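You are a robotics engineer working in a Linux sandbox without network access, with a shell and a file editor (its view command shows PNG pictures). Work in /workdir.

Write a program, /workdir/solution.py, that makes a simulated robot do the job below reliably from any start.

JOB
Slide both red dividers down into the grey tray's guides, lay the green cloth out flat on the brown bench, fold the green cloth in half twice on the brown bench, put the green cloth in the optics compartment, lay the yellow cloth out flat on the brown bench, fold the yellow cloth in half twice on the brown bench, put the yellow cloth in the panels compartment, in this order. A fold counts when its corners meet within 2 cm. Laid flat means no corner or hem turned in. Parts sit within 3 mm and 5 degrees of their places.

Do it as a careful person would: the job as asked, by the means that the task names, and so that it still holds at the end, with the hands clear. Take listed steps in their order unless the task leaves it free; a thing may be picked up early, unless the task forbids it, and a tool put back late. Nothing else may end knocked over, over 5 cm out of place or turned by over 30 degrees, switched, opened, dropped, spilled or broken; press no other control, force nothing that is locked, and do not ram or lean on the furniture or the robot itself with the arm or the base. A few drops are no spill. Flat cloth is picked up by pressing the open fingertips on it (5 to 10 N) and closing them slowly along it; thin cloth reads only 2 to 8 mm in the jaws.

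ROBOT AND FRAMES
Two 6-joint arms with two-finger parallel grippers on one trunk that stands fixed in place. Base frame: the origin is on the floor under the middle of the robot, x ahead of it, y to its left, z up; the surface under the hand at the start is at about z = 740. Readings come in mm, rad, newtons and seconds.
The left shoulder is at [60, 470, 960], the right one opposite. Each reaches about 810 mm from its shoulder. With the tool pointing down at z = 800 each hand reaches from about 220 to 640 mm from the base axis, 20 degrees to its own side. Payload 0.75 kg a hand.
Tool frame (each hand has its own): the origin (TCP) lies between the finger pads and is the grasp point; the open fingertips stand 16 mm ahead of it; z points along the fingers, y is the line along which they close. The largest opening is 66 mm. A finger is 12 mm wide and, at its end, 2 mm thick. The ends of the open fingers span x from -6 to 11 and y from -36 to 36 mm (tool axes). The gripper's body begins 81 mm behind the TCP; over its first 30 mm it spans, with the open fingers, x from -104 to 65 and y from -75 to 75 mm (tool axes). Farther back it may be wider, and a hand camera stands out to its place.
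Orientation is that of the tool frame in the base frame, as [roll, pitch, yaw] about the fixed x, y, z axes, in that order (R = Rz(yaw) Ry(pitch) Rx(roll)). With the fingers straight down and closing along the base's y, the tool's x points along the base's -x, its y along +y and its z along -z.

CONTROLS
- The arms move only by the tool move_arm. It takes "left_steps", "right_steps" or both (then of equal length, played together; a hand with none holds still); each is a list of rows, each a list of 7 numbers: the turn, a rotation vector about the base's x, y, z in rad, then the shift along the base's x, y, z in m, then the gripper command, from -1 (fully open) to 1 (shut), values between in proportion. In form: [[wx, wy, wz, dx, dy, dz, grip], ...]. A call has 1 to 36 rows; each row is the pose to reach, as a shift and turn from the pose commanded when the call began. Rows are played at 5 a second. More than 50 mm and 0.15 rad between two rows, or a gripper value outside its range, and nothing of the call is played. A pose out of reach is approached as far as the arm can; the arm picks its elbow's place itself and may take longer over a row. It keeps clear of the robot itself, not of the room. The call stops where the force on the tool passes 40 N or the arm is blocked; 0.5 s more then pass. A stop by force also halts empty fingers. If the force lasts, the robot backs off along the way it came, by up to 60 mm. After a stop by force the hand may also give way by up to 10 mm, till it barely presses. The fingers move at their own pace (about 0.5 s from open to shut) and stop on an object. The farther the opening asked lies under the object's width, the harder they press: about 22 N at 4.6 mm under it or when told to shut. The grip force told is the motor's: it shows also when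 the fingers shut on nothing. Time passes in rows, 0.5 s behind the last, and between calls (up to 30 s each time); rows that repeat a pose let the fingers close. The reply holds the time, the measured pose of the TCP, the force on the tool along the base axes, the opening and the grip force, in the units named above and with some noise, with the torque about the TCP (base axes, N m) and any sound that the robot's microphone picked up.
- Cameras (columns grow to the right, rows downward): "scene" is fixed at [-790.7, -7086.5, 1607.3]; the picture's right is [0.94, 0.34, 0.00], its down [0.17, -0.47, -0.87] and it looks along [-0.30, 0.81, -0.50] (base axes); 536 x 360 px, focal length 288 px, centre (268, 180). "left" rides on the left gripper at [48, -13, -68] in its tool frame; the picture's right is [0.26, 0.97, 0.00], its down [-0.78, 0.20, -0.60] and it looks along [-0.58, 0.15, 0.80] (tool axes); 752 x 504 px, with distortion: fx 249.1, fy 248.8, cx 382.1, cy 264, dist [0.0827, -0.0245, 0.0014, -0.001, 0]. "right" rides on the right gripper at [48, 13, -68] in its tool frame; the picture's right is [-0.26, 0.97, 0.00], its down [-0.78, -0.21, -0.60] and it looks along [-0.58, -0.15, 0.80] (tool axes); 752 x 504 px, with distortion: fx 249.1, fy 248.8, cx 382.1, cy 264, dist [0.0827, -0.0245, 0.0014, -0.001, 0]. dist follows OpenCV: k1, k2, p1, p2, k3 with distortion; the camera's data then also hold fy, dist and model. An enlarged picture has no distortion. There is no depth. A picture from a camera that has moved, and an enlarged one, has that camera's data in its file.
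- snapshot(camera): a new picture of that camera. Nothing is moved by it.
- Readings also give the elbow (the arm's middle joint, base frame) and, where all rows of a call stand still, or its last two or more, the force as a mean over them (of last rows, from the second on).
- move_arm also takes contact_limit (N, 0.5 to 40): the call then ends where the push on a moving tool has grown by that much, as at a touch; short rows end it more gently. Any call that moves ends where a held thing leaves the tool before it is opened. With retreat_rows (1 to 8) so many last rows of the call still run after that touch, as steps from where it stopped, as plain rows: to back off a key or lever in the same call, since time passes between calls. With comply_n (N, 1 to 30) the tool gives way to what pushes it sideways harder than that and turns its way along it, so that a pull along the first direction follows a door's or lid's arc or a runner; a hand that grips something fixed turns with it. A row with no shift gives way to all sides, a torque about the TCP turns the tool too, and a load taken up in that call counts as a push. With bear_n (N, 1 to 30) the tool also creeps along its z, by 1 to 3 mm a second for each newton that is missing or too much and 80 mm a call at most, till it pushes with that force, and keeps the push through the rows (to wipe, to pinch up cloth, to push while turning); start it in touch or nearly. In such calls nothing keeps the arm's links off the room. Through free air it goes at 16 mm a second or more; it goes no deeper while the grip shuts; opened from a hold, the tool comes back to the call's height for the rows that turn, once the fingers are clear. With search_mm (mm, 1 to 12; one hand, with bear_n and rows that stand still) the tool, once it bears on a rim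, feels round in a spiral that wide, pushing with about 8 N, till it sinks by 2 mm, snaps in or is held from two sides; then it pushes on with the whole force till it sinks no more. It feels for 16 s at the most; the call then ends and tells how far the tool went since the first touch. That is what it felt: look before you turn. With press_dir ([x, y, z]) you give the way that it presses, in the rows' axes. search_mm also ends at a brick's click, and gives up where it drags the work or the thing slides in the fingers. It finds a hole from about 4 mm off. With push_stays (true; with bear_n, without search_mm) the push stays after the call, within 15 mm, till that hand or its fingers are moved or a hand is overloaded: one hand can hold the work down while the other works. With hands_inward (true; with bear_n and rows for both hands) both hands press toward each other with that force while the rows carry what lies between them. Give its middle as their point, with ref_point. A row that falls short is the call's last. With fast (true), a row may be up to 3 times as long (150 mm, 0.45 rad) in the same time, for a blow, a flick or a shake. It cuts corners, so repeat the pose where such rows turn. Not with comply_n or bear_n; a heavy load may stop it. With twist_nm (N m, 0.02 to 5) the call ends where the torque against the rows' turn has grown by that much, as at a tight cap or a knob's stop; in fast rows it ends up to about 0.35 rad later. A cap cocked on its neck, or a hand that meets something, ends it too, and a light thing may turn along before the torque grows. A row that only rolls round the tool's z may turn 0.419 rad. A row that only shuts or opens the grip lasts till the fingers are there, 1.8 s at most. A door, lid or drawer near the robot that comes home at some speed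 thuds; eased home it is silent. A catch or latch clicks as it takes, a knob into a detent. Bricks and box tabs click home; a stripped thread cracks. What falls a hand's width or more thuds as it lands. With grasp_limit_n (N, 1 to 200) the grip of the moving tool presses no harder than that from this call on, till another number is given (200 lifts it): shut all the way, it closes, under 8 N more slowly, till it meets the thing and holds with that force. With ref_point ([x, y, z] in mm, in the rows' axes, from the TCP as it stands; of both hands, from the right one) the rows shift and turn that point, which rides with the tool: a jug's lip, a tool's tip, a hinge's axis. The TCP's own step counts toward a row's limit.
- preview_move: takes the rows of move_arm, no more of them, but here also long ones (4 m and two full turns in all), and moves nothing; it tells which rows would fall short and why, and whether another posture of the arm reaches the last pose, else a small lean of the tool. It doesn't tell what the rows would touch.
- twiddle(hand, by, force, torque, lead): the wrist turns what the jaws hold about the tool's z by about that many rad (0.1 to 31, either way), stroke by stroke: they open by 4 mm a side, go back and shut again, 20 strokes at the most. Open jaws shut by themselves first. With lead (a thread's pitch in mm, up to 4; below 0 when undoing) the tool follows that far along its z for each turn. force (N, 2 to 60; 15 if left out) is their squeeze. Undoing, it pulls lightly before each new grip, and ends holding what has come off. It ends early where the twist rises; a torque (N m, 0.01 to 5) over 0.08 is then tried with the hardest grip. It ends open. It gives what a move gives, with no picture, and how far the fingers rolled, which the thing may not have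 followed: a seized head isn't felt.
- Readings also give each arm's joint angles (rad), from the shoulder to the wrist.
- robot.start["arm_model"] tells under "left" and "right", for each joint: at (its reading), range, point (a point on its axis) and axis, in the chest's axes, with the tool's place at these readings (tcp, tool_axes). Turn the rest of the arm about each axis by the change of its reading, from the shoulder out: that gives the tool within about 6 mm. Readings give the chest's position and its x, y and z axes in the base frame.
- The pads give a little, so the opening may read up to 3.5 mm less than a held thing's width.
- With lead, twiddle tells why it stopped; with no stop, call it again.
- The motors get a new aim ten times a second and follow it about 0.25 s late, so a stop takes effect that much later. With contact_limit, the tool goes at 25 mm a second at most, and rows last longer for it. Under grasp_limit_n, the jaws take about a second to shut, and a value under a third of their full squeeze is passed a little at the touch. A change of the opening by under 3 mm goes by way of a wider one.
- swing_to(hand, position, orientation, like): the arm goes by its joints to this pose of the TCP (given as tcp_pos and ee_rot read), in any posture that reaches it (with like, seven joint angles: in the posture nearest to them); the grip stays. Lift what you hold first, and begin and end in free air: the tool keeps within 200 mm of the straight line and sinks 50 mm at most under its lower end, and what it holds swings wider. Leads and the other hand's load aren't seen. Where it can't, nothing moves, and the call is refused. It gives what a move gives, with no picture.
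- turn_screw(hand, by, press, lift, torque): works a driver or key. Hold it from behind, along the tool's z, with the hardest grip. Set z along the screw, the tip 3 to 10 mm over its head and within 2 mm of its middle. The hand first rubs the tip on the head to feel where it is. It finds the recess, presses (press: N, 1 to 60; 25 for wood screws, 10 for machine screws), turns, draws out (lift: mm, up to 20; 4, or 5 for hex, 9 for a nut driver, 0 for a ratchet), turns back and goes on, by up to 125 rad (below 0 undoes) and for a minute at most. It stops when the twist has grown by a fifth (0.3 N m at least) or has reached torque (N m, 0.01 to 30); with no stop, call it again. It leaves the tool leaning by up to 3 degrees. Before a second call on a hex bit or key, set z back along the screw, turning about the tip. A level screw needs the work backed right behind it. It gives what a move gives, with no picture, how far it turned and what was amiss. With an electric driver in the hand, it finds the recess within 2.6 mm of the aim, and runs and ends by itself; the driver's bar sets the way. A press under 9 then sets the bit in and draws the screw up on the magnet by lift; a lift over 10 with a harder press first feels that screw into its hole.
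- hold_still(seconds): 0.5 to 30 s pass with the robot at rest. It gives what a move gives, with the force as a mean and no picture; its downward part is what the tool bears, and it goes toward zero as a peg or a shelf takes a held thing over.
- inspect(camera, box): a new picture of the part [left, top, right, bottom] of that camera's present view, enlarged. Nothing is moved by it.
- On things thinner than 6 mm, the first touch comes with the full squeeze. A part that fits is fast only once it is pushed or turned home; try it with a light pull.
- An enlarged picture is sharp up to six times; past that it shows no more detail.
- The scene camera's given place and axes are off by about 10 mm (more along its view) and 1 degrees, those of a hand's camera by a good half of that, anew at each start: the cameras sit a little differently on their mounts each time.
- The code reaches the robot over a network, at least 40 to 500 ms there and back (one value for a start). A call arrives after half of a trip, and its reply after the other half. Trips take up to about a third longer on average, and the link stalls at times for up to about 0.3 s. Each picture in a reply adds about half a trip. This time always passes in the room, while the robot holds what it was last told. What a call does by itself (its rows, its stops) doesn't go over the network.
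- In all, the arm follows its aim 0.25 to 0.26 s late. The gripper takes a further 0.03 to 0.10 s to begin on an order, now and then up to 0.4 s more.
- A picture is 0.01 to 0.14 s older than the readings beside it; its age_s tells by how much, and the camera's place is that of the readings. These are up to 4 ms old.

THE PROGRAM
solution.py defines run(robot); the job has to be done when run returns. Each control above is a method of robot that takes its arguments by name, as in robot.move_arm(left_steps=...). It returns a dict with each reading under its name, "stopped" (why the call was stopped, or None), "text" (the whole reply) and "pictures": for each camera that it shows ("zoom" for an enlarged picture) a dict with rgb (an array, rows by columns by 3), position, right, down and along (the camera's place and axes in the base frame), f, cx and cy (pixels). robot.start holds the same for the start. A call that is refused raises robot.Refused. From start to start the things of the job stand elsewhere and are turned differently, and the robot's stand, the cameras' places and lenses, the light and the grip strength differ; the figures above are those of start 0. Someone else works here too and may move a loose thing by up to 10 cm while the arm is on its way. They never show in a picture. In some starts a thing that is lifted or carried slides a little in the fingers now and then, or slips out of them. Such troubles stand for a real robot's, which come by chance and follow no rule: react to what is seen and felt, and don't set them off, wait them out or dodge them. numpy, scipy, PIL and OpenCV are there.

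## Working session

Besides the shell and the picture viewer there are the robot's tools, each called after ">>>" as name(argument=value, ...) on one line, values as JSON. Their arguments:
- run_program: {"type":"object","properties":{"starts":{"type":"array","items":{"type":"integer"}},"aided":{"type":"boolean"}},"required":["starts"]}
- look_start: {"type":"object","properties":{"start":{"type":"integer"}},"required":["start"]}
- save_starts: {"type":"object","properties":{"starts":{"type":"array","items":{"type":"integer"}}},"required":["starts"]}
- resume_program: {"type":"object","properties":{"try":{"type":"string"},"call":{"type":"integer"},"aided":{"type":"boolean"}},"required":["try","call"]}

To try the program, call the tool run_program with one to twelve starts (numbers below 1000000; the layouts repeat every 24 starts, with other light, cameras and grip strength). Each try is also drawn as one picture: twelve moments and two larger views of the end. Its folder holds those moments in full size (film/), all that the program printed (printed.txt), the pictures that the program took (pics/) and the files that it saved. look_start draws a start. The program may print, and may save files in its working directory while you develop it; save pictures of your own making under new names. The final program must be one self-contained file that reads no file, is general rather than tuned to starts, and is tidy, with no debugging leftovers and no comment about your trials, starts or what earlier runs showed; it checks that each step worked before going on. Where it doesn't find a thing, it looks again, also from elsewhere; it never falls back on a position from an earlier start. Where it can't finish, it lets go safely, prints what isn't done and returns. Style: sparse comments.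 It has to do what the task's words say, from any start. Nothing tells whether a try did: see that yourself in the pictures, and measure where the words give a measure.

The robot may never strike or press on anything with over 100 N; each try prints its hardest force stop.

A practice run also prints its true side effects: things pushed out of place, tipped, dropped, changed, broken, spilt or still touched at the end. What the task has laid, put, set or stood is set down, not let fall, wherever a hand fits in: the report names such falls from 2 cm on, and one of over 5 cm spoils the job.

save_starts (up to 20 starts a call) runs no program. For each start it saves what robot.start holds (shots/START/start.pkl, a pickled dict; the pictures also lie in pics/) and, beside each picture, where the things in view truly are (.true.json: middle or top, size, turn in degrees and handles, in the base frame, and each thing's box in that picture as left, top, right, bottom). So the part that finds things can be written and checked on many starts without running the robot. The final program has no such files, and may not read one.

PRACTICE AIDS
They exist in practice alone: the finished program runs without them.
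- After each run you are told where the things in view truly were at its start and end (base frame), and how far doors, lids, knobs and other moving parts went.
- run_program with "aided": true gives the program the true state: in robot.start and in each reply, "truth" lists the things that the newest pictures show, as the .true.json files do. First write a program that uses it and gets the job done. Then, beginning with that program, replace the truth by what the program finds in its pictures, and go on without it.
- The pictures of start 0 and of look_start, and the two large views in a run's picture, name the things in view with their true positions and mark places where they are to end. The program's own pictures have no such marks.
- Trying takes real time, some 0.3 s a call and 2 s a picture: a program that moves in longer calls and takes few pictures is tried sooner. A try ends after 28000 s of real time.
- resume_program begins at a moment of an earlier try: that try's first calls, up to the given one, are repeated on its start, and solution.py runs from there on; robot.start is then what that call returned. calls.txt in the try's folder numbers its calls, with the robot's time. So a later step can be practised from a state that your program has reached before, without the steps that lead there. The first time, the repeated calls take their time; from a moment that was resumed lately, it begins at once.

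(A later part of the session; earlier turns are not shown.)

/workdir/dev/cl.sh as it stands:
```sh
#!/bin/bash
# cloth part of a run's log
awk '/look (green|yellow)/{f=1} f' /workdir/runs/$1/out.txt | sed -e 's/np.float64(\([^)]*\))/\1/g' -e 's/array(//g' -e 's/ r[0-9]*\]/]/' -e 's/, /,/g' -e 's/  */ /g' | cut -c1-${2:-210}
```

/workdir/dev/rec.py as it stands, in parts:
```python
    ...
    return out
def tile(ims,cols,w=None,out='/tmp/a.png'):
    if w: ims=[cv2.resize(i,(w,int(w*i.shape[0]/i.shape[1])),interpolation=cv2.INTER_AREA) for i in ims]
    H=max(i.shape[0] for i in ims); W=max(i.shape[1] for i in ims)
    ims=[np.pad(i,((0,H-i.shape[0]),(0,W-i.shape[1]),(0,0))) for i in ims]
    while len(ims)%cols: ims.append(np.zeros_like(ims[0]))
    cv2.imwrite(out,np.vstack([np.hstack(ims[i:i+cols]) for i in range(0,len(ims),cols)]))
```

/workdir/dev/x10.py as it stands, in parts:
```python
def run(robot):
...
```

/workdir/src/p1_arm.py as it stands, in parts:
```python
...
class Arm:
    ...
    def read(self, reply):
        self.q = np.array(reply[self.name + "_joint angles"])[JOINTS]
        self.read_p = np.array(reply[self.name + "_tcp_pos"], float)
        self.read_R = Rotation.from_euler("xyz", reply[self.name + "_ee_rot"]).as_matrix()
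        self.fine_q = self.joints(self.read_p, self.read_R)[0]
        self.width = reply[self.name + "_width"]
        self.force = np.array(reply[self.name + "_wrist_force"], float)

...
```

```bash
cd /workdir; cat > dev/sum.sh <<'EOF'
#!/bin/bash
cd /workdir; for r in runs/$1_*; do echo "== $r $(grep -c 'look green' $r/out.txt) $(grep -c 'look yellow' $r/out.txt) $(tail -n 1 $r/out.txt | cut -d']' -f1)"; grep -E "${2:-RES|FAIL|CRASH|Error|Failure}" $r/out.txt | sed -e 's/np.float64(\([^)]*\))/\1/g' -e 's/ r[0-9]*\]/]/' -e 's/, /,/g' | cut -c1-${3:-150}; done
EOF
chmod +x dev/sum.sh; dev/sum.sh 033
```

```text
== runs/033_start0 24 1 
[195s c112] FAIL the left hand doesn't hold the cloth
[971s c527] CRASH Traceback (most recent call last):
    sheet=w.spread(); trace('RES flat',spread_of(w.colour))
    raise Failure(f"the {self.colour} cloth doesn't lie flat")
<run_path>.Failure: the green cloth doesn't lie flat
== runs/033_start1 24 2 
[246s c122] FAIL the way is out of the right arm's reach
[275s c134] FAIL the left hand doesn't hold the cloth
[394s c195] FAIL the cloth has moved
[413s c207] FAIL the left hand doesn't hold the cloth
[522s c260] FAIL the left hand doesn't hold the cloth
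[736s c365] FAIL the left hand doesn't hold the cloth
[840s c421] FAIL the left hand doesn't hold the cloth
[871s c437] FAIL the way is out of the left arm's reach
[936s c471] FAIL the left hand doesn't hold the cloth
[942s c474] CRASH Traceback (most recent call last):
    sheet=w.spread(); trace('RES flat',spread_of(w.colour))
    raise Failure(f"the {self.colour} cloth doesn't lie flat")
<run_path>.Failure: the green cloth doesn't lie flat
== runs/033_start2 24 2 
[310s c154] FAIL the way is out of the left arm's reach
[478s c252] FAIL the right hand doesn't hold the cloth
[512s c271] FAIL the cloth is out of the left hand's reach
[601s c314] FAIL the hands would meet
[636s c337] FAIL the hands would meet
[692s c370] FAIL the green cloth isn't in sight
[718s c387] FAIL the left hand doesn't hold the cloth
[723s c395] FAIL the green cloth is out of reach
[727s c402] FAIL the green cloth is out of reach
[731s c409] FAIL the green cloth is out of reach
[736s c416] FAIL the green cloth is out of reach
[740s c423] FAIL the green cloth is out of reach
[744s c430] FAIL the green cloth is out of reach
[746s c431] CRASH Traceback (most recent call last):
    sheet=w.spread(); trace('RES flat',spread_of(w.colour))
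    raise Failure(f"the {self.colour} cloth doesn't lie flat")
<run_path>.Failure: the green cloth doesn't lie flat
== runs/033_start3 24 2 
[326s c184] FAIL the right hand doesn't hold the cloth
[542s c300] FAIL the way is out of the left arm's reach
[695s c375] FAIL the hands would meet
[700s c379] FAIL the hands would meet
[706s c383] FAIL the hands would meet
[713s c387] FAIL the hands would meet
[790s c426] FAIL the hands would meet
[806s c436] FAIL the left hand doesn't hold the cloth
[812s c440] CRASH Traceback (most recent call last):
    sheet=w.spread(); trace('RES flat',spread_of(w.colour))
    raise Failure(f"the {self.colour} cloth doesn't lie flat")
<run_path>.Failure: the green cloth doesn't lie flat
== runs/033_start4 24 1 
[121s c72] FAIL the left hand doesn't hold the cloth
[186s c101] FAIL the right hand doesn't hold the cloth
[235s c133] FAIL the hands would meet
[320s c181] FAIL the left hand doesn't hold the cloth
[345s c193] FAIL the left hand doesn't hold the cloth
[367s c205] FAIL the left hand doesn't hold the cloth
[430s c234] FAIL the right hand doesn't hold the cloth
[508s c279] FAIL the way is out of the right arm's reach
[543s c293] FAIL the right hand doesn't hold the cloth
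[573s c311] FAIL the way is out of the right arm's reach
[675s c358] FAIL the left hand doesn't hold the cloth
[730s c388] FAIL the hands would meet
[736s c392] FAIL the hands would meet
[741s c396] FAIL the hands would meet
[747s c400] FAIL the hands would meet
[750s c401] CRASH Traceback (most recent call last):
    sheet=w.spread(); trace('RES flat',spread_of(w.colour))
    raise Failure(f"the {self.colour} cloth doesn't lie flat")
<run_path>.Failure: the green cloth doesn't lie flat
== runs/033_start5 24 3 
[174s c85] FAIL the left hand doesn't hold the cloth
[790s c336] FAIL the left hand doesn't hold the cloth
[854s c366] FAIL the left hand doesn't hold the cloth
[1174s c511] CRASH Traceback (most recent call last):
    sheet=w.spread(); trace('RES flat',spread_of(w.colour))
    raise Failure(f"the {self.colour} cloth doesn't lie flat")
<run_path>.Failure: the green cloth doesn't lie flat
```

```bash
cd /workdir && cat > dev/sheets.py <<'EOF'
import sys,glob,cv2,numpy as np,re
# sheets.py cols size run[:from:to] ...
cols,size=int(sys.argv[1]),int(sys.argv[2]); tiles=[]
for a in sys.argv[3:]:
    r,*k=a.split(':'); fs=sorted(glob.glob(f'/workdir/runs/{r}/d_*sheet.jpg'))[slice(*[int(x) if x else None for x in k]) if k else slice(None)]
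    log=open(f'/workdir/runs/{r}/out.txt').read().splitlines()
    for f in fs:
        n=int(re.search(r'd_(\d+)',f).group(1)); im=cv2.resize(cv2.imread(f),(size,size),interpolation=cv2.INTER_AREA)
        i=next((i for i,l in enumerate(log) if f' c{n} ' in l and 'look' in l),None); tag=''
        if i is not None:
            m=re.search(r'area (\S+)',log[i]); tag=m.group(1)[1:4] if m else ''
            for l in log[i+1:]:
                if '] look' in l: break
                if '] pair' in l: tag+=' '+'/'.join(x for x in re.findall(r'\], ([\d]+)[.\d]*\)',l))
                if '] hang' in l: tag+=' D'
                if 'FAIL' in l: tag+=' X'
        for c,w in (((0,0,0),3),((255,255,255),1)): cv2.putText(im,f'{n} {tag}',(2,12),0,0.42,c,w,cv2.LINE_AA)
        tiles.append(im)
    while len(tiles)%cols: tiles.append(np.zeros((size,size,3),np.uint8))
cv2.imwrite('/tmp/a.png',np.vstack([np.hstack(tiles[i:i+cols]) for i in range(0,len(tiles),cols)]))
EOF
python3 dev/sheets.py 12 160 033_start0:1 033_start5:3 033_start1:2
```

```text
(no output)
```

View /tmp/a.png

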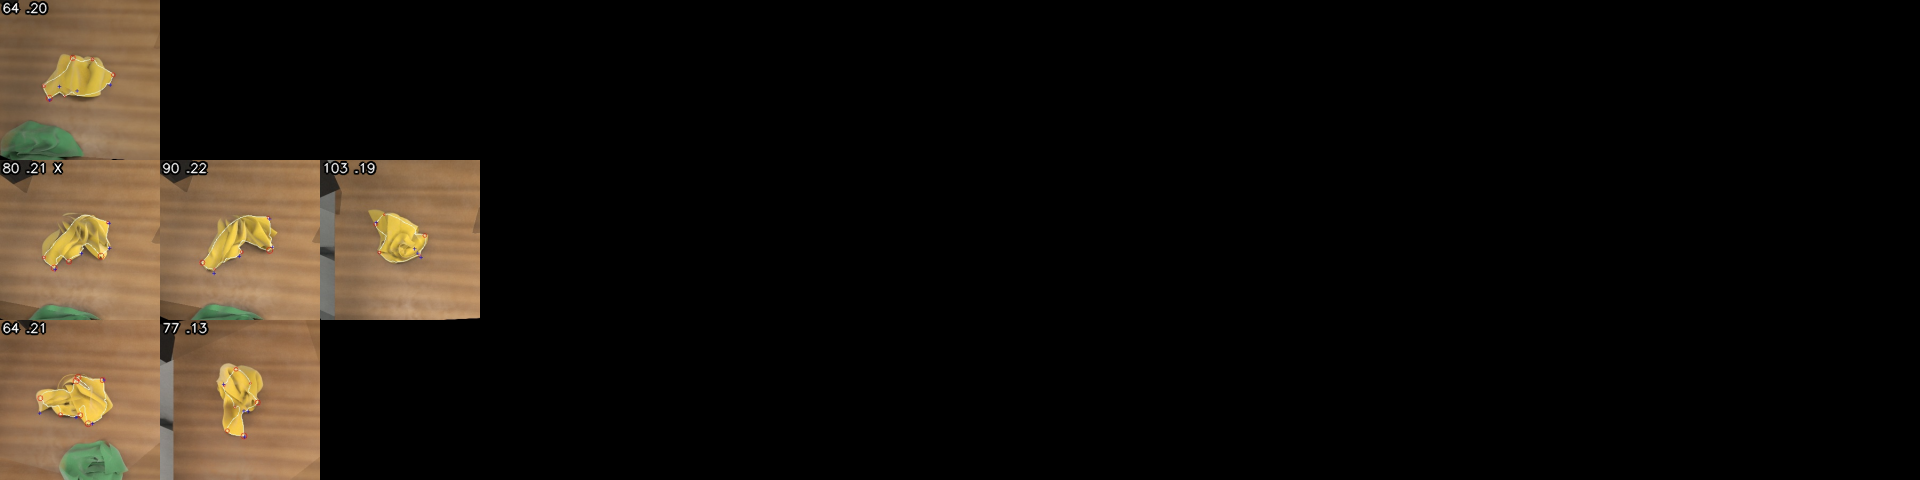

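```bash
cd /workdir && python3 dev/sheets.py 12 160 033_start0:1: 033_start5:3: 033_start1:2:
```

```text
(no output)
```

View /tmp/a.png

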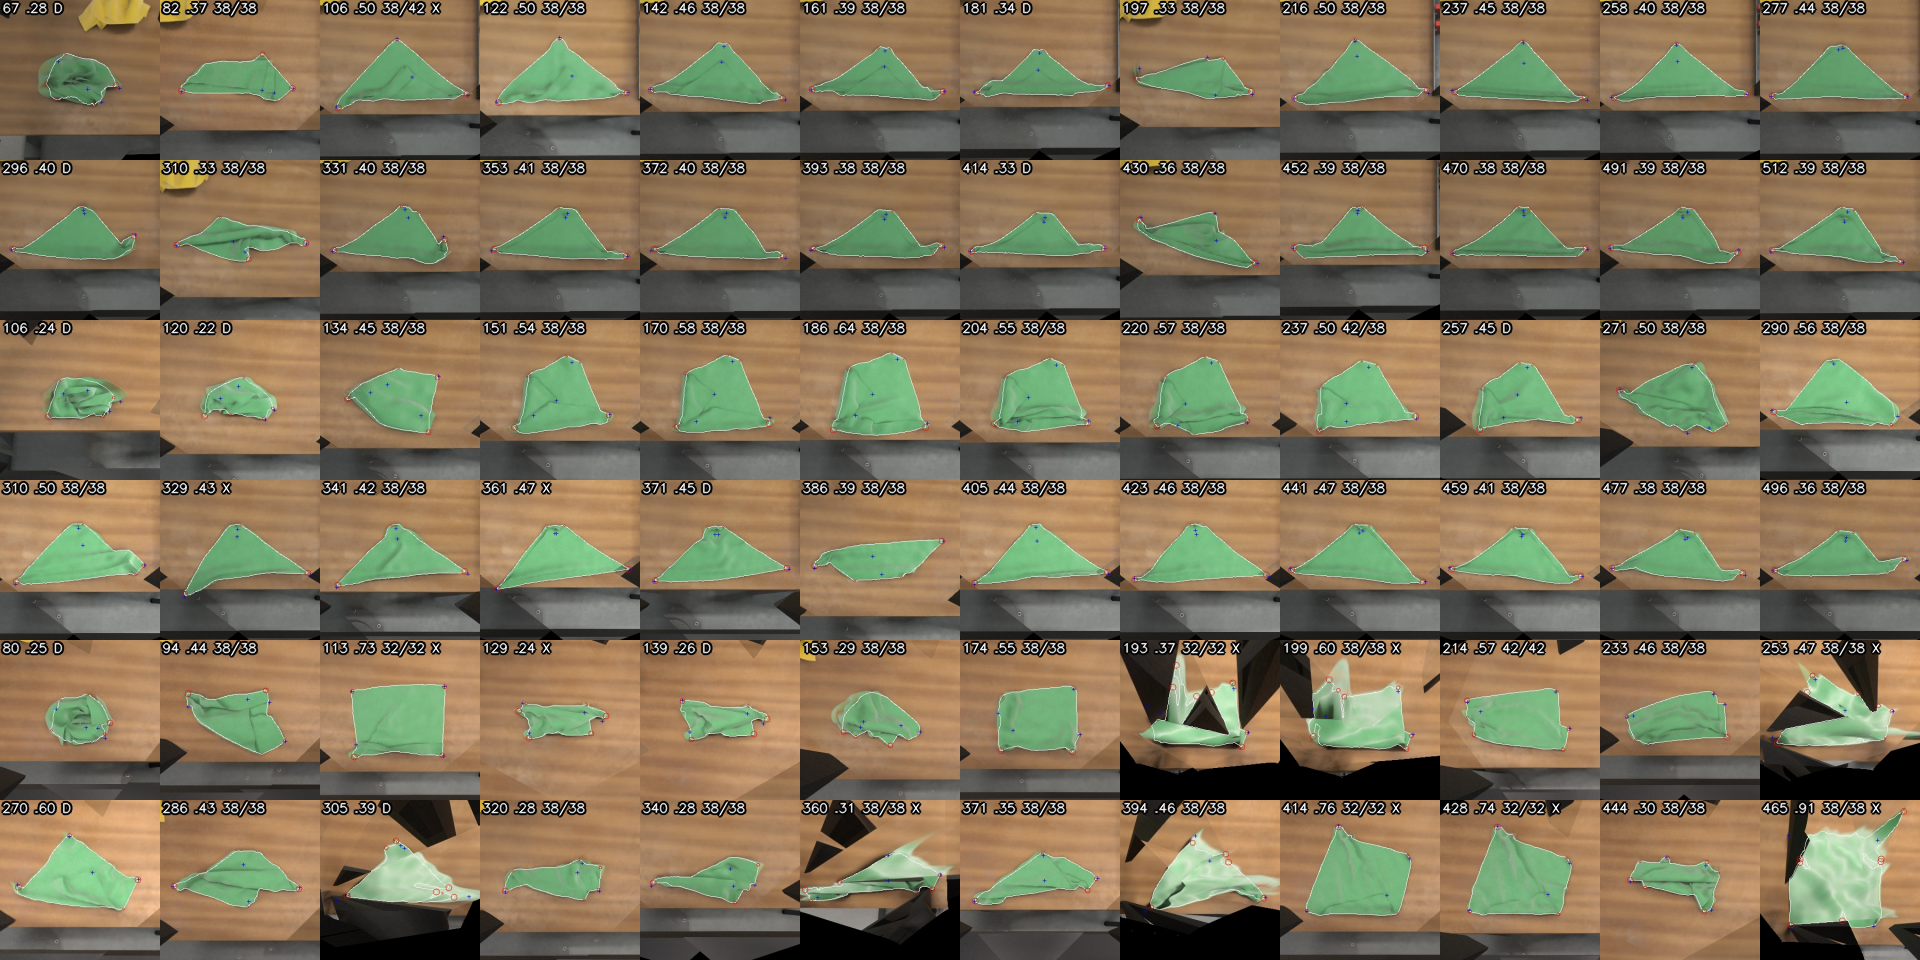

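```bash
cd /workdir && dev/cl.sh 033_start1 190 | awk '/c174\]/{f=1} /c200\]/{f=0} f' ; sed -n '186,198p' runs/033_start1/calls.txt; dev/cl.sh 033_start1 190 | awk '/c113\]/{f=1} /c128\]/{f=0} f'; python3 dev/sheets.py 12 160 033_start2:2: 033_start3:2: 033_start4:1:
```

```text
[360s c174] look green area 0.553 sure 1.00 sides [152. 222. 185. 215.] gaps [ 8.4 2.1 8.5 10.1] [[449,102],[298,108],[290,-114],[474,-111]]
[360s c174] truth [[335,-121,3],[347,68,4],[396,109,7],[463,-104,10]] 0.54 38.0
[360s c174] pair 0.87 202.09 [([300.0,-95.0],38),([303.0,94.0],38)]
[371s c179] STOP stopped in row 6 (right hand): the held thing left the tool; the commanded pose is now the measured one
[372s c180] closed [([-3.1,-1.1,2.4],1.4),([-0.5,2.3,2.2],1.6)]
[374s c181] took [('l',1.6,-31,0.0),('r',1.6,20,0.0)]
[374s c182] took l[302,97,17]w1.6 r[300,-98,17]w1.6 [[322,-133,6],[355,72,6],[387,115,6],[462,-104,11]] 0.51 41.0
[378s c183] lifted 1 [ -1. -31. 21.] 194.87 1.6 1.6
[382s c186] stretch 213.63 211.13 1.6 1.6
[387s c188] laid l[302,108,8]w1.6 r[302,-108,8]w1.6 [[337,-131,2],[392,114,15],[411,150,10],[461,-91,11]] 0.53 37.0
[390s c190] TEXT left hand out of reach,approached as far as the arm can: row 2 (row 2: the arm would meet the robot's body; short by 7.0 mm and 0.0 rad)
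[391s c191] TEXT left hand out of reach,approached as far as the arm can: row 1 (row 1: the arm would meet the robot's body; short by 31.0 mm and 0.0 rad)
[391s c193] look green area 0.378 sure 0.27 sides [201. 261. 170. 152.] gaps [ 2.9 14.8 2.7 1.9] [[492,56],[312,145],[296,-116],[464,-93]]
[391s c193] truth [[339,-132,2],[392,114,15],[411,151,11],[461,-91,11]] 0.56 29.0
[391s c193] pair 1.86 245.04 [([323.0,108.0],32.0),([308.0,-92.0],32.0)]
[394s c194] TEXT left hand out of reach,approached as far as the arm can: row 1 (row 1: the arm would meet the robot's body; short by 23.0 mm and 0.0 rad)
[394s c195] shift [0. 0.] inf
[394s c195] FAIL the cloth has moved
[396s c196] TEXT left hand out of reach,approached as far as the arm can: row 1 (row 1: the arm would meet the robot's body; short by 37.0 mm and 0.017 rad)
[396s c197] TEXT left hand out of reach,approached as far as the arm can: row 1 (row 1: the arm would meet the robot's body; short by 31.0 mm and 0.0 rad)
[396s c199] look green area 0.600 sure 0.64 sides [161. 260. 162. 243.] gaps [15.6 15. 1.9 1.7] [[470,147],[309,144],[297,-115],[457,-96]]
[396s c199] truth [[339,-132,2],[392,114,15],[411,151,11],[461,-91,11]] 0.56 29.0
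[396s c199] pair 1.08 291.48 [([478.0,105.0],38),([312.0,-108.0],38)]
186 381.7 s move_arm
187 387.3 s move_arm
188 387.5 s snapshot
189 389.1 s move_arm
190 390.2 s move_arm
191 391.2 s move_arm
192 391.4 s snapshot
193 391.8 s snapshot
194 393.7 s move_arm
195 393.9 s snapshot
196 395.5 s move_arm
197 396.4 s move_arm
198 396.6 s snapshot
[226s c113] look green area 0.733 sure 1.00 sides [184. 239. 201. 266.] gaps [7.3 9.1 0.2 8.3] [[471,128],[288,110],[286,-129],[487,-138]]
[226s c113] truth [[478,-135,9],[465,126,1],[315,114,1],[283,-132,11]] 0.71 27.0
[226s c113] pair 3.23 247.43 [([289.0,97.0],32.0),([292.0,-106.0],32.0)]
[233s c115] shift [ 0.38 -0.31] 0.69
[233s c116] shift [-0.99 -4.27] 0.48
[240s c119] closed [([-3.8,-5.1,2.3],2.3),([-4.4,3.6,3.0],1.8)]
[241s c120] took [('l',2.3,-89,0.06),('r',1.6,-89,0.06)]
[241s c121] took l[310,100,19]w2.3 r[314,-112,18]w1.6 [[476,-133,9],[448,126,1],[336,110,11],[313,-122,15]] 0.66 39.0
[246s c122] lifted 1 [ 1. -90. -52.] 212.93 2.3 1.6
[246s c122] FAIL the way is out of the right arm's reach
[258s c129] look green area 0.246 sure 1.00 sides [ 95. 158. 84. 227.] gaps [ 6. 6.6 1.1 10.4] [[603,124],[514,88],[518,-70],[596,-103]]
[258s c129] truth [[580,-57,1],[523,99,1],[608,117,2],[556,-107,12]] 0.26 44.0
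[274s c133] closed [([2.0,-4.6,6.5],0.0)]
[275s c134] took [('l',0.0,-51,0.6)]
[275s c134] FAIL the left hand doesn't hold the cloth
[283s c139] look green area 0.261 sure 1.00 sides [112. 167. 73. 232.] gaps [7.2 2.8 1.1 3.5] [[621,133],[515,101],[521,-66],[587,-96]]
[283s c139] truth [[582,-55,1],[530,107,1],[619,127,2],[553,-100,14]] 0.27 44.0
[294s c143] closed [([3.2,-1.3,4.7],3.2)]
[296s c144] took [('l',3.0,-40,0.45)]
[304s c147] hang 170.0
[317s c153] look green area 0.298 sure 1.00 sides [145. 222. 83. 163.] gaps [11.6 21.3 15.3 19. ] [[492,152],[378,242],[338,24],[419,6]]
[317s c153] truth [[391,56,1],[386,170,1],[401,161,7],[373,3,10]] 0.29 62.0
[317s c153] pair 0.55 137.77 [([349.0,88.0],38),([381.0,207.0],38)]
[336s c159] closed [([1.1,1.8,1.3],2.3),([2.7,0.6,6.1],2.3)]
[337s c160] took [('l',2.3,-52,0.0),('r',2.3,37,0.6)]
[337s c161] took l[381,210,19]w2.3 r[347,87,12]w2.3 [[371,60,1],[396,175,1],[401,159,1],[374,7,11]] 0.28 61.0
[342s c162] lifted 1 [-15. -37. 53.] 127.59 2.3 2.3
[348s c167] stretch 185.8 184.08 2.3 2.3
[353s c169] laid l[301,96,6]w2.3 r[302,-95,12]w2.3 [[331,-117,1],[346,68,9],[393,106,6],[465,-102,11]] 0.49 38.0
[360s c174] look green area 0.553 sure 1.00 sides [152. 222. 185. 215.] gaps [ 8.4 2.1 8.5 10.1] [[449,102],[298,108],[290,-114],[474,-111]]
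[360s c174] truth [[335,-121,3],[347,68,4],[396,109,7],[463,-104,10]] 0.54 38.0
[360s c174] pair 0.87 202.09 [([300.0,-95.0],38),([303.0,94.0],38)]
[371s c179] STOP stopped in row 6 (right hand): the held thing left the tool; the commanded pose is now the measured one
[372s c180] closed [([-3.1,-1.1,2.4],1.4),([-0.5,2.3,2.2],1.6)]
[374s c181] took [('l',1.6,-31,0.0),('r',1.6,20,0.0)]
[374s c182] took l[302,97,17]w1.6 r[300,-98,17]w1.6 [[322,-133,6],[355,72,6],[387,115,6],[462,-104,11]] 0.51 41.0
[378s c183] lifted 1 [ -1. -31. 21.] 194.87 1.6 1.6
[382s c186] stretch 213.63 211.13 1.6 1.6
[387s c188] laid l[302,108,8]w1.6 r[302,-108,8]w1.6 [[337,-131,2],[392,114,15],[411,150,10],[461,-91,11]] 0.53 37.0
[390s c190] TEXT left hand out of reach,approached as far as the arm can: row 2 (row 2: the arm would meet the robot's body; short by 7.0 mm and 0.0 rad)
[391s c191] TEXT left hand out of reach,approached as far as the arm can: row 1 (row 1: the arm would meet the robot's body; short by 31.0 mm and 0.0 rad)
[391s c193] look green area 0.378 sure 0.27 sides [201. 261. 170. 152.] gaps [ 2.9 14.8 2.7 1.9] [[492,56],[312,145],[296,-116],[464,-93]]
[391s c193] truth [[339,-132,2],[392,114,15],[411,151,11],[461,-91,11]] 0.56 29.0
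[391s c193] pair 1.86 245.04 [([323.0,108.0],32.0),([308.0,-92.0],32.0)]
[394s c194] TEXT left hand out of reach,approached as far as the arm can: row 1 (row 1: the arm would meet the robot's body; short by 23.0 mm and 0.0 rad)
[394s c195] shift [0. 0.] inf
[394s c195] FAIL the cloth has moved
[396s c196] TEXT left hand out of reach,approached as far as the arm can: row 1 (row 1: the arm would meet the robot's body; short by 37.0 mm and 0.017 rad)
[396s c197] TEXT left hand out of reach,approached as far as the arm can: row 1 (row 1: the arm would meet the robot's body; short by 31.0 mm and 0.0 rad)
[396s c199] look green area 0.600 sure 0.64 sides [161. 260. 162. 243.] gaps [15.6 15. 1.9 1.7] [[470,147],[309,144],[297,-115],[457,-96]]
[396s c199] truth [[339,-132,2],[392,114,15],[411,151,11],[461,-91,11]] 0.56 29.0
[396s c199] pair 1.08 291.48 [([478.0,105.0],38),([312.0,-108.0],38)]
[399s c200] TEXT left hand out of reach,approached as far as the arm can: row 1 (row 1: the arm would meet the robot's body; short by 13.0 mm and 0.0 rad)
[410s c205] STOP stopped in row 6 (right hand): the held thing left the tool; the commanded pose is now the measured one
[411s c206] closed [([-1.6,1.9,0.5],0.0),([-0.5,2.0,2.4],1.6)]
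[413s c207] took [('l',0.0,-6,0.0),('r',1.6,20,0.0)]
[413s c207] FAIL the left hand doesn't hold the cloth
[423s c214] look green area 0.573 sure 1.00 sides [131. 248. 180. 264.] gaps [10.9 11.3 13. 6.5] [[429,161],[308,111],[286,-136],[462,-101]]
[423s c214] truth [[349,-140,3],[395,111,15],[422,149,9],[451,-101,11]] 0.56 37.0
[423s c214] pair 1.3 255.57 [([348.0,97.0],42),([321.0,-101.0],42)]
[436s c220] STOP stopped in row 7 (right hand): the held thing left the tool; the commanded pose is now the measured one
[437s c221] closed [([-4.1,-6.3,3.3],2.5),([-2.2,6.3,2.6],1.6)]
[439s c222] took [('l',2.5,-46,0.0),('r',1.6,32,0.0)]
[439s c223] took l[344,93,21]w2.5 r[320,-95,22]w1.6 [[349,-134,3],[385,116,13],[403,153,8],[433,-98,11]] 0.48 38.0
[443s c224] lifted 1 [ -7. -40. 41.] 188.91 2.5 1.6
[445s c226] stretch 191.19 189.74 2.5 1.6
[451s c228] laid l[305,95,14]w2.5 r[303,-96,11]w1.6 [[386,-117,4],[366,138,1],[360,154,11],[410,-90,10]] 0.44 34.0
[458s c233] look green area 0.465 sure 1.00 sides [102. 260. 137. 273.] gaps [17.9 11.5 2. 20.8] [[368,175],[270,145],[293,-114],[429,-90]]
[458s c233] truth [[384,-106,3],[351,151,1],[348,169,10],[411,-75,11]] 0.46 37.0
[458s c233] pair 0.92 287.84 [([344.0,156.0],38),([300.0,-100.0],38)]
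[475s c238] closed [([0.2,-0.7,1.6],1.8),([-0.1,0.1,2.0],3.9)]
[476s c239] took [('l',1.8,-111,0.0),('r',1.6,49,0.0)]
[476s c240] took l[343,159,18]w1.8 r[301,-102,17]w1.6 [[376,-107,6],[344,151,12],[350,172,29],[419,-64,11]] 0.46 39.0
[481s c241] lifted 1 [ -9. -102. 59.] 263.61 1.8 1.6
[487s c246] stretch 307.71 305.42 1.8 1.6
[492s c247] TEXT left hand out of reach,approached as far as the arm can: row 23 (row 23: the arm would meet the robot's body; short by 3.0 mm and 0.0 rad)
[492s c248] laid l[305,157,11]w1.8 r[305,-156,12]w1.6 [[382,-194,3],[466,22,19],[300,173,20],[379,-60,12]] 0.53 31.0
[494s c249] TEXT left hand out of reach,approached as far as the arm can: row 1 (row 1: the arm would meet the robot's body; short by 8.0 mm and 0.017 rad)
[495s c250] TEXT left hand out of reach,approached as far as the arm can: row 1 (row 1: the arm would meet the robot's body; short by 9.0 mm and 0.0 rad)
[496s c251] TEXT left hand out of reach,approached as far as the arm can: row 1 (row 1: the arm would meet the robot's body; short by 32.0 mm and 0.0 rad)
[496s c253] look green area 0.475 sure 0.53 sides [220. 279. 103. 239.] gaps [ 2.2 3.7 19.1 5.3] [[474,16],[285,130],[276,-149],[367,-197]]
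[496s c253] truth [[379,-197,4],[467,23,18],[305,142,21],[380,-62,12]] 0.59 27.0
[496s c253] pair 0.7 245.46 [([466.0,25.0],38),([374.0,-180.0],38)]
[499s c254] TEXT left hand out of reach,approached as far as the arm can: row 1 (row 1: the arm would meet the robot's body; short by 25.0 mm and 0.017 rad)
[500s c255] STOP stopped in row 4 (left hand): the force on the tool passed its limit at 40 N (the readings are from after the 
[502s c256] STOP stopped in row 4 (left hand): the force on the tool passed its limit at 40 N (the readings are from after the 
[521s c259] closed [([-4.1,1.4,3.4],0.0),([-0.8,-3.1,1.8],2.3)]
[522s c260] took [('l',0.0,-22,0.3),('r',2.1,113,0.0)]
[522s c260] FAIL the left hand doesn't hold the cloth
[535s c270] look green area 0.601 sure 1.00 sides [225. 284. 105. 238.] gaps [ 4. 5.5 19. 2.1] [[500,-14],[326,128],[269,-150],[359,-205]]
[535s c270] truth [[372,-210,2],[494,-15,19],[357,129,25],[391,-81,12]] 0.58 26.0
[553s c276] closed [([-0.2,0.8,2.0],3.9)]
[554s c277] took [('l',2.8,-119,0.0)]
[562s c280] hang 279.73
[577s c286] look green area 0.434 sure 1.00 sides [156. 197. 165. 233.] gaps [ 5.7 7.3 0.6 13.3] [[394,256],[332,113],[394,-74],[503,50]]
[577s c286] truth [[387,-82,4],[348,60,1],[391,273,4],[452,76,0]] 0.43 39.0
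[577s c286] pair 1.21 350.02 [([392.0,255.0],38),([389.0,-65.0],38)]
[591s c290] closed [([0.5,2.2,0.2],2.3),([-4.2,0.1,0.9],4.1)]
[593s c291] took [('l',2.3,-90,0.0),('r',1.6,73,0.0)]
[593s c292] took l[392,257,20]w2.3 r[388,-66,15]w1.6 [[385,-79,16],[348,60,1],[391,272,23],[452,76,0]] 0.41 45.0
[597s c293] lifted 1 [ -1. -90. 74.] 322.84 2.3 1.6
[603s c298] stretch 379.52 378.23 2.3 1.6
[608s c300] laid l[302,192,14]w2.3 r[302,-192,14]w1.6 [[298,-206,14],[434,1,5],[295,201,23],[428,-8,15]] 0.38 31.0
[610s c301] TEXT left hand out of reach,approached as far as the arm can: row 1 (row 1: the arm would meet the robot's body; short by 7.0 mm and 0.017 rad)
[612s c302] TEXT left hand out of reach,approached as far as the arm can: row 1 (row 1: the arm would meet the robot's body; short by 8.0 mm and 0.0 rad)
[612s c303] TEXT left hand out of reach,approached as far as the arm can: row 1 (row 1: the arm would meet the robot's body; short by 30.0 mm and 0.0 rad)
[612s c305] look green area 0.393 sure 0.48 sides [217. 208. 99. 215.] gaps [ 5.7 1.5 10.5 4.8] [[448,4],[289,153],[266,-54],[296,-148]]
[612s c305] truth [[290,-191,1],[434,1,6],[280,183,26],[427,-9,15]] 0.46 26.0
[615s c306] TEXT left hand out of reach,approached as far as the arm can: row 1 (row 1: the arm would meet the robot's body; short by 25.0 mm and 0.017 rad)
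[624s c310] closed [([1.0,-1.8,1.9],1.8)]
[625s c311] took [('l',1.8,-70,0.0)]
[633s c314] hang 293.86
[647s c320] look green area 0.289 sure 1.00 sides [ 84. 261. 107. 229.] gaps [34.2 0.6 35. 6. ] [[449,213],[376,253],[318,-1],[425,-14]]
[647s c320] truth [[353,-8,6],[432,41,36],[351,256,4],[405,54,32]] 0.29 39.0
[647s c320] pair 0.44 262.31 [([366.0,247.0],38),([368.0,5.0],38)]
[666s c326] closed [([-4.6,-1.1,0.0],1.4),([-2.2,0.2,3.3],2.5)]
[668s c327] took [('l',1.4,-41,0.0),('r',2.5,47,0.15)]
[668s c328] took l[368,249,21]w1.4 r[365,2,13]w2.5 [[359,-8,23],[395,58,44],[363,251,32],[389,49,30]] 0.26 47.0
[673s c329] lifted 1 [ -1. -41. 48.] 246.99 1.4 2.5
[677s c333] stretch 278.19 276.0 1.4 2.5
[682s c335] laid l[303,141,9]w1.2 r[303,-141,9]w2.5 [[292,-151,17],[309,-77,38],[293,143,16],[301,-99,28]] 0.25 44.0
[685s c337] TEXT left hand out of reach,approached as far as the arm can: row 1 (row 1: the arm would meet the robot's body; short by 6.0 mm and 0.0 rad)
[688s c340] look green area 0.282 sure 1.00 sides [303. 238. 148. 25.] gaps [10.4 3.7 0.4 30.6] [[371,-166],[319,133],[254,-96],[368,-190]]
[688s c340] truth [[304,-152,8],[349,-82,34],[301,140,1],[301,-91,28]] 0.29 34.0
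[688s c340] pair 0.48 299.92 [([354.0,-148.0],38),([313.0,120.0],38)]
[700s c344] closed [([-3.9,-0.6,0.4],1.6),([1.8,0.8,1.9],1.6)]
[701s c345] took [('l',1.6,-73,0.0),('r',1.6,120,0.0)]
[701s c346] took l[314,121,18]w1.6 r[353,-149,16]w1.6 [[306,-162,19],[348,-79,38],[308,137,18],[295,-92,29]] 0.28 47.0
[706s c347] lifted 1 [ 8. -82. 113.] 273.03 1.6 1.6
[712s c353] stretch 329.83 328.64 1.6 1.6
[718s c355] laid l[305,171,13]w1.6 r[305,-170,10]w1.6 [[334,-210,1],[385,-50,32],[297,178,24],[311,-50,0]] 0.31 34.0
[720s c356] TEXT left hand out of reach,approached as far as the arm can: row 3 (row 3: the arm would meet the robot's body; short by 5.0 mm and 0.0 rad)
[721s c357] TEXT left hand out of reach,approached as far as the arm can: row 1 (row 1: the arm would meet the robot's body; short by 8.0 mm and 0.017 rad)
[722s c358] TEXT left hand out of reach,approached as far as the arm can: row 1 (row 1: the arm would meet the robot's body; short by 23.0 mm and 0.0 rad)
[722s c358] TEXT right hand out of reach,approached as far as the arm can: row 1 (row 1: the arm would meet the robot's body; short by 28.0 mm and 0.0 rad)
[722s c360] look green area 0.316 sure 0.84 sides [ 68. 366. 112. 307.] gaps [27.7 7.2 3.7 41.2] [[324,139],[259,158],[306,-204],[407,-156]]
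[722s c360] truth [[333,-215,1],[388,-68,27],[270,131,1],[316,-67,1]] 0.35 27.0
[722s c360] pair 1.36 358.38 [([305.0,-186.0],38),([283.0,153.0],38)]
[735s c364] closed [([-2.6,1.9,0.1],0.0),([2.8,1.8,2.9],0.0)]
[736s c365] took [('l',0.0,-115,0.0),('r',0.0,23,0.0)]
[736s c365] FAIL the left hand doesn't hold the cloth
[746s c371] look green area 0.352 sure 1.00 sides [220. 373. 122. 91.] gaps [ 0.5 11. 20.7 4.4] [[385,-51],[259,128],[313,-241],[384,-142]]
[746s c371] truth [[326,-227,1],[390,-75,30],[261,119,1],[319,-78,1]] 0.36 30.0
[746s c371] pair 0.9 317.45 [([266.0,103.0],38),([307.0,-195.0],38)]
[757s c375] STOP stopped in row 6 (left hand): the held thing left the tool; the commanded pose is now the measured one
[759s c376] closed [([-7.2,-1.6,0.3],1.4),([0.9,1.1,3.0],1.6)]
[760s c377] took [('l',1.4,-75,0.0),('r',1.6,12,0.0)]
[760s c378] took l[271,108,19]w1.4 r[307,-195,18]w1.6 [[319,-237,10],[393,-86,29],[269,112,22],[321,-90,1]] 0.33 38.0
[765s c379] lifted 1 [ 7. -83. 6.] 305.42 1.4 1.6
[771s c384] stretch 349.08 347.9 1.4 1.6
[776s c386] laid l[303,178,10]w1.4 r[303,-177,12]w1.6 [[291,-214,1],[389,-47,22],[300,182,12],[459,-12,8]] 0.46 32.0
[778s c387] TEXT left hand out of reach,approached as far as the arm can: row 2 (row 2: the arm would meet the robot's body; short by 5.0 mm and 0.0 rad)
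[780s c388] TEXT left hand out of reach,approached as far as the arm can: row 1 (row 1: the arm would meet the robot's body; short by 9.0 mm and 0.017 rad)
[781s c389] TEXT left hand out of reach,approached as far as the arm can: row 1 (row 1: the arm would meet the robot's body; short by 27.0 mm and 0.0 rad)
[783s c392] TEXT left hand out of reach,approached as far as the arm can: row 1 (row 1: the arm would meet the robot's body; short by 33.0 mm and 0.0 rad)
[783s c394] look green area 0.461 sure 0.77 sides [217. 327. 129. 124.] gaps [13.6 31.3 1.2 2.9] [[430,26],[239,129],[317,-189],[407,-96]]
[783s c394] truth [[287,-216,1],[389,-59,22],[246,122,12],[459,-19,8]] 0.51 26.0
[783s c394] pair 0.78 165.06 [([400.0,-91.0],38),([292.0,-199.0],38)]
[785s c395] TEXT left hand out of reach,approached as far as the arm can: row 1 (row 1: the arm would meet the robot's body; short by 24.0 mm and 0.0 rad)
[803s c400] closed [([2.2,-2.0,5.6],3.0),([-1.1,1.3,2.4],2.3)]
[804s c401] took [('l',2.3,-55,0.6),('r',1.8,40,0.15)]
[804s c402] took l[397,-88,12]w2.3 r[292,-199,20]w1.8 [[310,-217,31],[380,-60,35],[250,118,10],[455,-36,8]] 0.48 39.0
[809s c403] lifted 1 [-43. -11. 83.] 153.39 2.1 1.8
[814s c407] stretch 184.96 183.8 2.3 1.8
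[820s c409] laid l[301,94,11]w2.8 r[304,-93,12]w1.8 [[332,-70,1],[448,-111,22],[533,85,1],[296,166,11]] 0.71 32.0
[822s c411] TEXT right hand out of reach,approached as far as the arm can: row 1 (row 1: the arm would meet the robot's body; short by 4.0 mm and 0.0 rad)
[826s c414] look green area 0.767 sure 1.00 sides [245. 271. 168. 230.] gaps [ 2.4 15.7 4.9 11.9] [[515,96],[288,188],[287,-83],[450,-124]]
[826s c414] truth [[342,-49,2],[444,-112,22],[536,87,1],[296,175,1]] 0.73 26.0
[826s c414] pair 0.07 254.87 [([305.0,153.0],32.0),([299.0,-57.0],32.0)]
[832s c416] shift [-4.47 2.1 ] 1.01
[832s c417] shift [-1.09 -0. ] 0.37
[839s c420] closed [([-3.9,-3.2,1.1],0.0),([-7.0,4.2,2.4],2.3)]
[840s c421] took [('l',0.0,88,0.06),('r',2.1,88,0.06)]
[840s c421] FAIL the left hand doesn't hold the cloth
[851s c428] look green area 0.746 sure 1.00 sides [250. 269. 152. 234.] gaps [ 1. 17.1 1.4 9.2] [[526,95],[293,184],[293,-85],[440,-122]]
[851s c428] truth [[347,-51,1],[436,-113,22],[539,90,1],[302,170,1]] 0.73 24.0
[851s c428] pair 0.56 250.2 [([308.0,147.0],32.0),([300.0,-59.0],32.0)]
[858s c430] shift [-1.84 1.78] 1.57
[858s c431] shift [-2.08 0.48] 0.38
[865s c434] closed [([-3.2,-1.3,1.0],2.3),([-6.3,4.3,2.5],2.1)]
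[866s c435] took [('l',1.8,87,0.06),('r',2.1,87,0.06)]
[866s c436] took l[331,149,20]w1.8 r[322,-64,17]w2.1 [[356,-52,2],[437,-113,22],[538,97,1],[327,168,37]] 0.66 37.0
[871s c437] lifted 1 [-2. 52. 90.] 213.06 1.8 2.1
[871s c437] FAIL the way is out of the left arm's reach
[884s c444] look green area 0.303 sure 1.00 sides [127. 246. 92. 201.] gaps [52.5 4.8 1.4 2. ] [[671,56],[567,129],[495,-106],[585,-126]]
[884s c444] truth [[605,-88,1],[480,-105,19],[629,22,1],[560,125,3]] 0.3 40.0
[884s c444] pair 0.62 220.74 [([572.0,112.0],38),([600.0,-86.0],38)]
[899s c449] closed [([-3.3,-1.2,2.8],1.4),([1.7,1.7,5.5],1.6)]
[901s c450] took [('l',1.2,-58,0.45),('r',1.6,-136,0.6)]
[901s c451] took l[571,113,15]w1.2 r[600,-89,13]w1.6 [[605,-84,8],[484,-104,19],[634,23,1],[566,118,14]] 0.29 35.0
[906s c452] lifted 1 [ 8. -67. -52.] 204.18 1.2 1.6
[909s c455] stretch 223.78 220.76 1.2 1.6
[914s c457] laid l[301,110,9]w1.2 r[301,-108,11]w1.6 [[302,-106,2],[532,-138,22],[549,114,1],[297,116,9]] 0.92 22.0
[916s c458] TEXT left hand out of reach,approached as far as the arm can: row 1 (row 1: the arm would meet the robot's body; short by 8.0 mm and 0.017 rad)
[918s c459] TEXT left hand out of reach,approached as far as the arm can: row 1 (row 1: the arm would meet the robot's body; short by 9.0 mm and 0.0 rad)
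[919s c460] TEXT left hand out of reach,approached as far as the arm can: row 1 (row 1: the arm would meet the robot's body; short by 34.0 mm and 0.0 rad)
[921s c463] TEXT left hand out of reach,approached as far as the arm can: row 1 (row 1: the arm would meet the robot's body; short by 31.0 mm and 0.017 rad)
[921s c465] look green area 0.918 sure 0.46 sides [ 71. 270. 289. 344.] gaps [ 3.8 25.8 4.4 0.3] [[370,112],[302,134],[290,-135],[578,-162]]
[921s c465] truth [[289,-128,16],[532,-138,22],[546,112,1],[281,105,0]] 0.94 22.0
[921s c465] pair 1.45 450.52 [([602.0,-202.0],38),([305.0,96.0],38)]
[923s c466] TEXT left hand out of reach,approached as far as the arm can: row 1 (row 1: the arm would meet the robot's body; short by 22.0 mm and 0.017 rad)
[934s c470] closed [([-2.8,-1.2,1.5],0.0),([0.2,1.3,2.1],0.0)]
[936s c471] took [('l',0.0,-40,0.0),('r',0.0,-8,0.3)]
[936s c471] FAIL the left hand doesn't hold the cloth
[942s c474] CRASH Traceback (most recent call last):
 File "solution.py",line 1999,in run
 try: _run(robot)
 ~~~~^^^^^^^
 File "solution.py",line 1986,in run
 sheet=w.spread(); trace('RES flat',spread_of(w.colour))
 File "solution.py",line 1802,in spread
 raise Failure(f"the {self.colour} cloth doesn't lie flat")
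<run_path>.Failure: the green cloth doesn't lie flat
```

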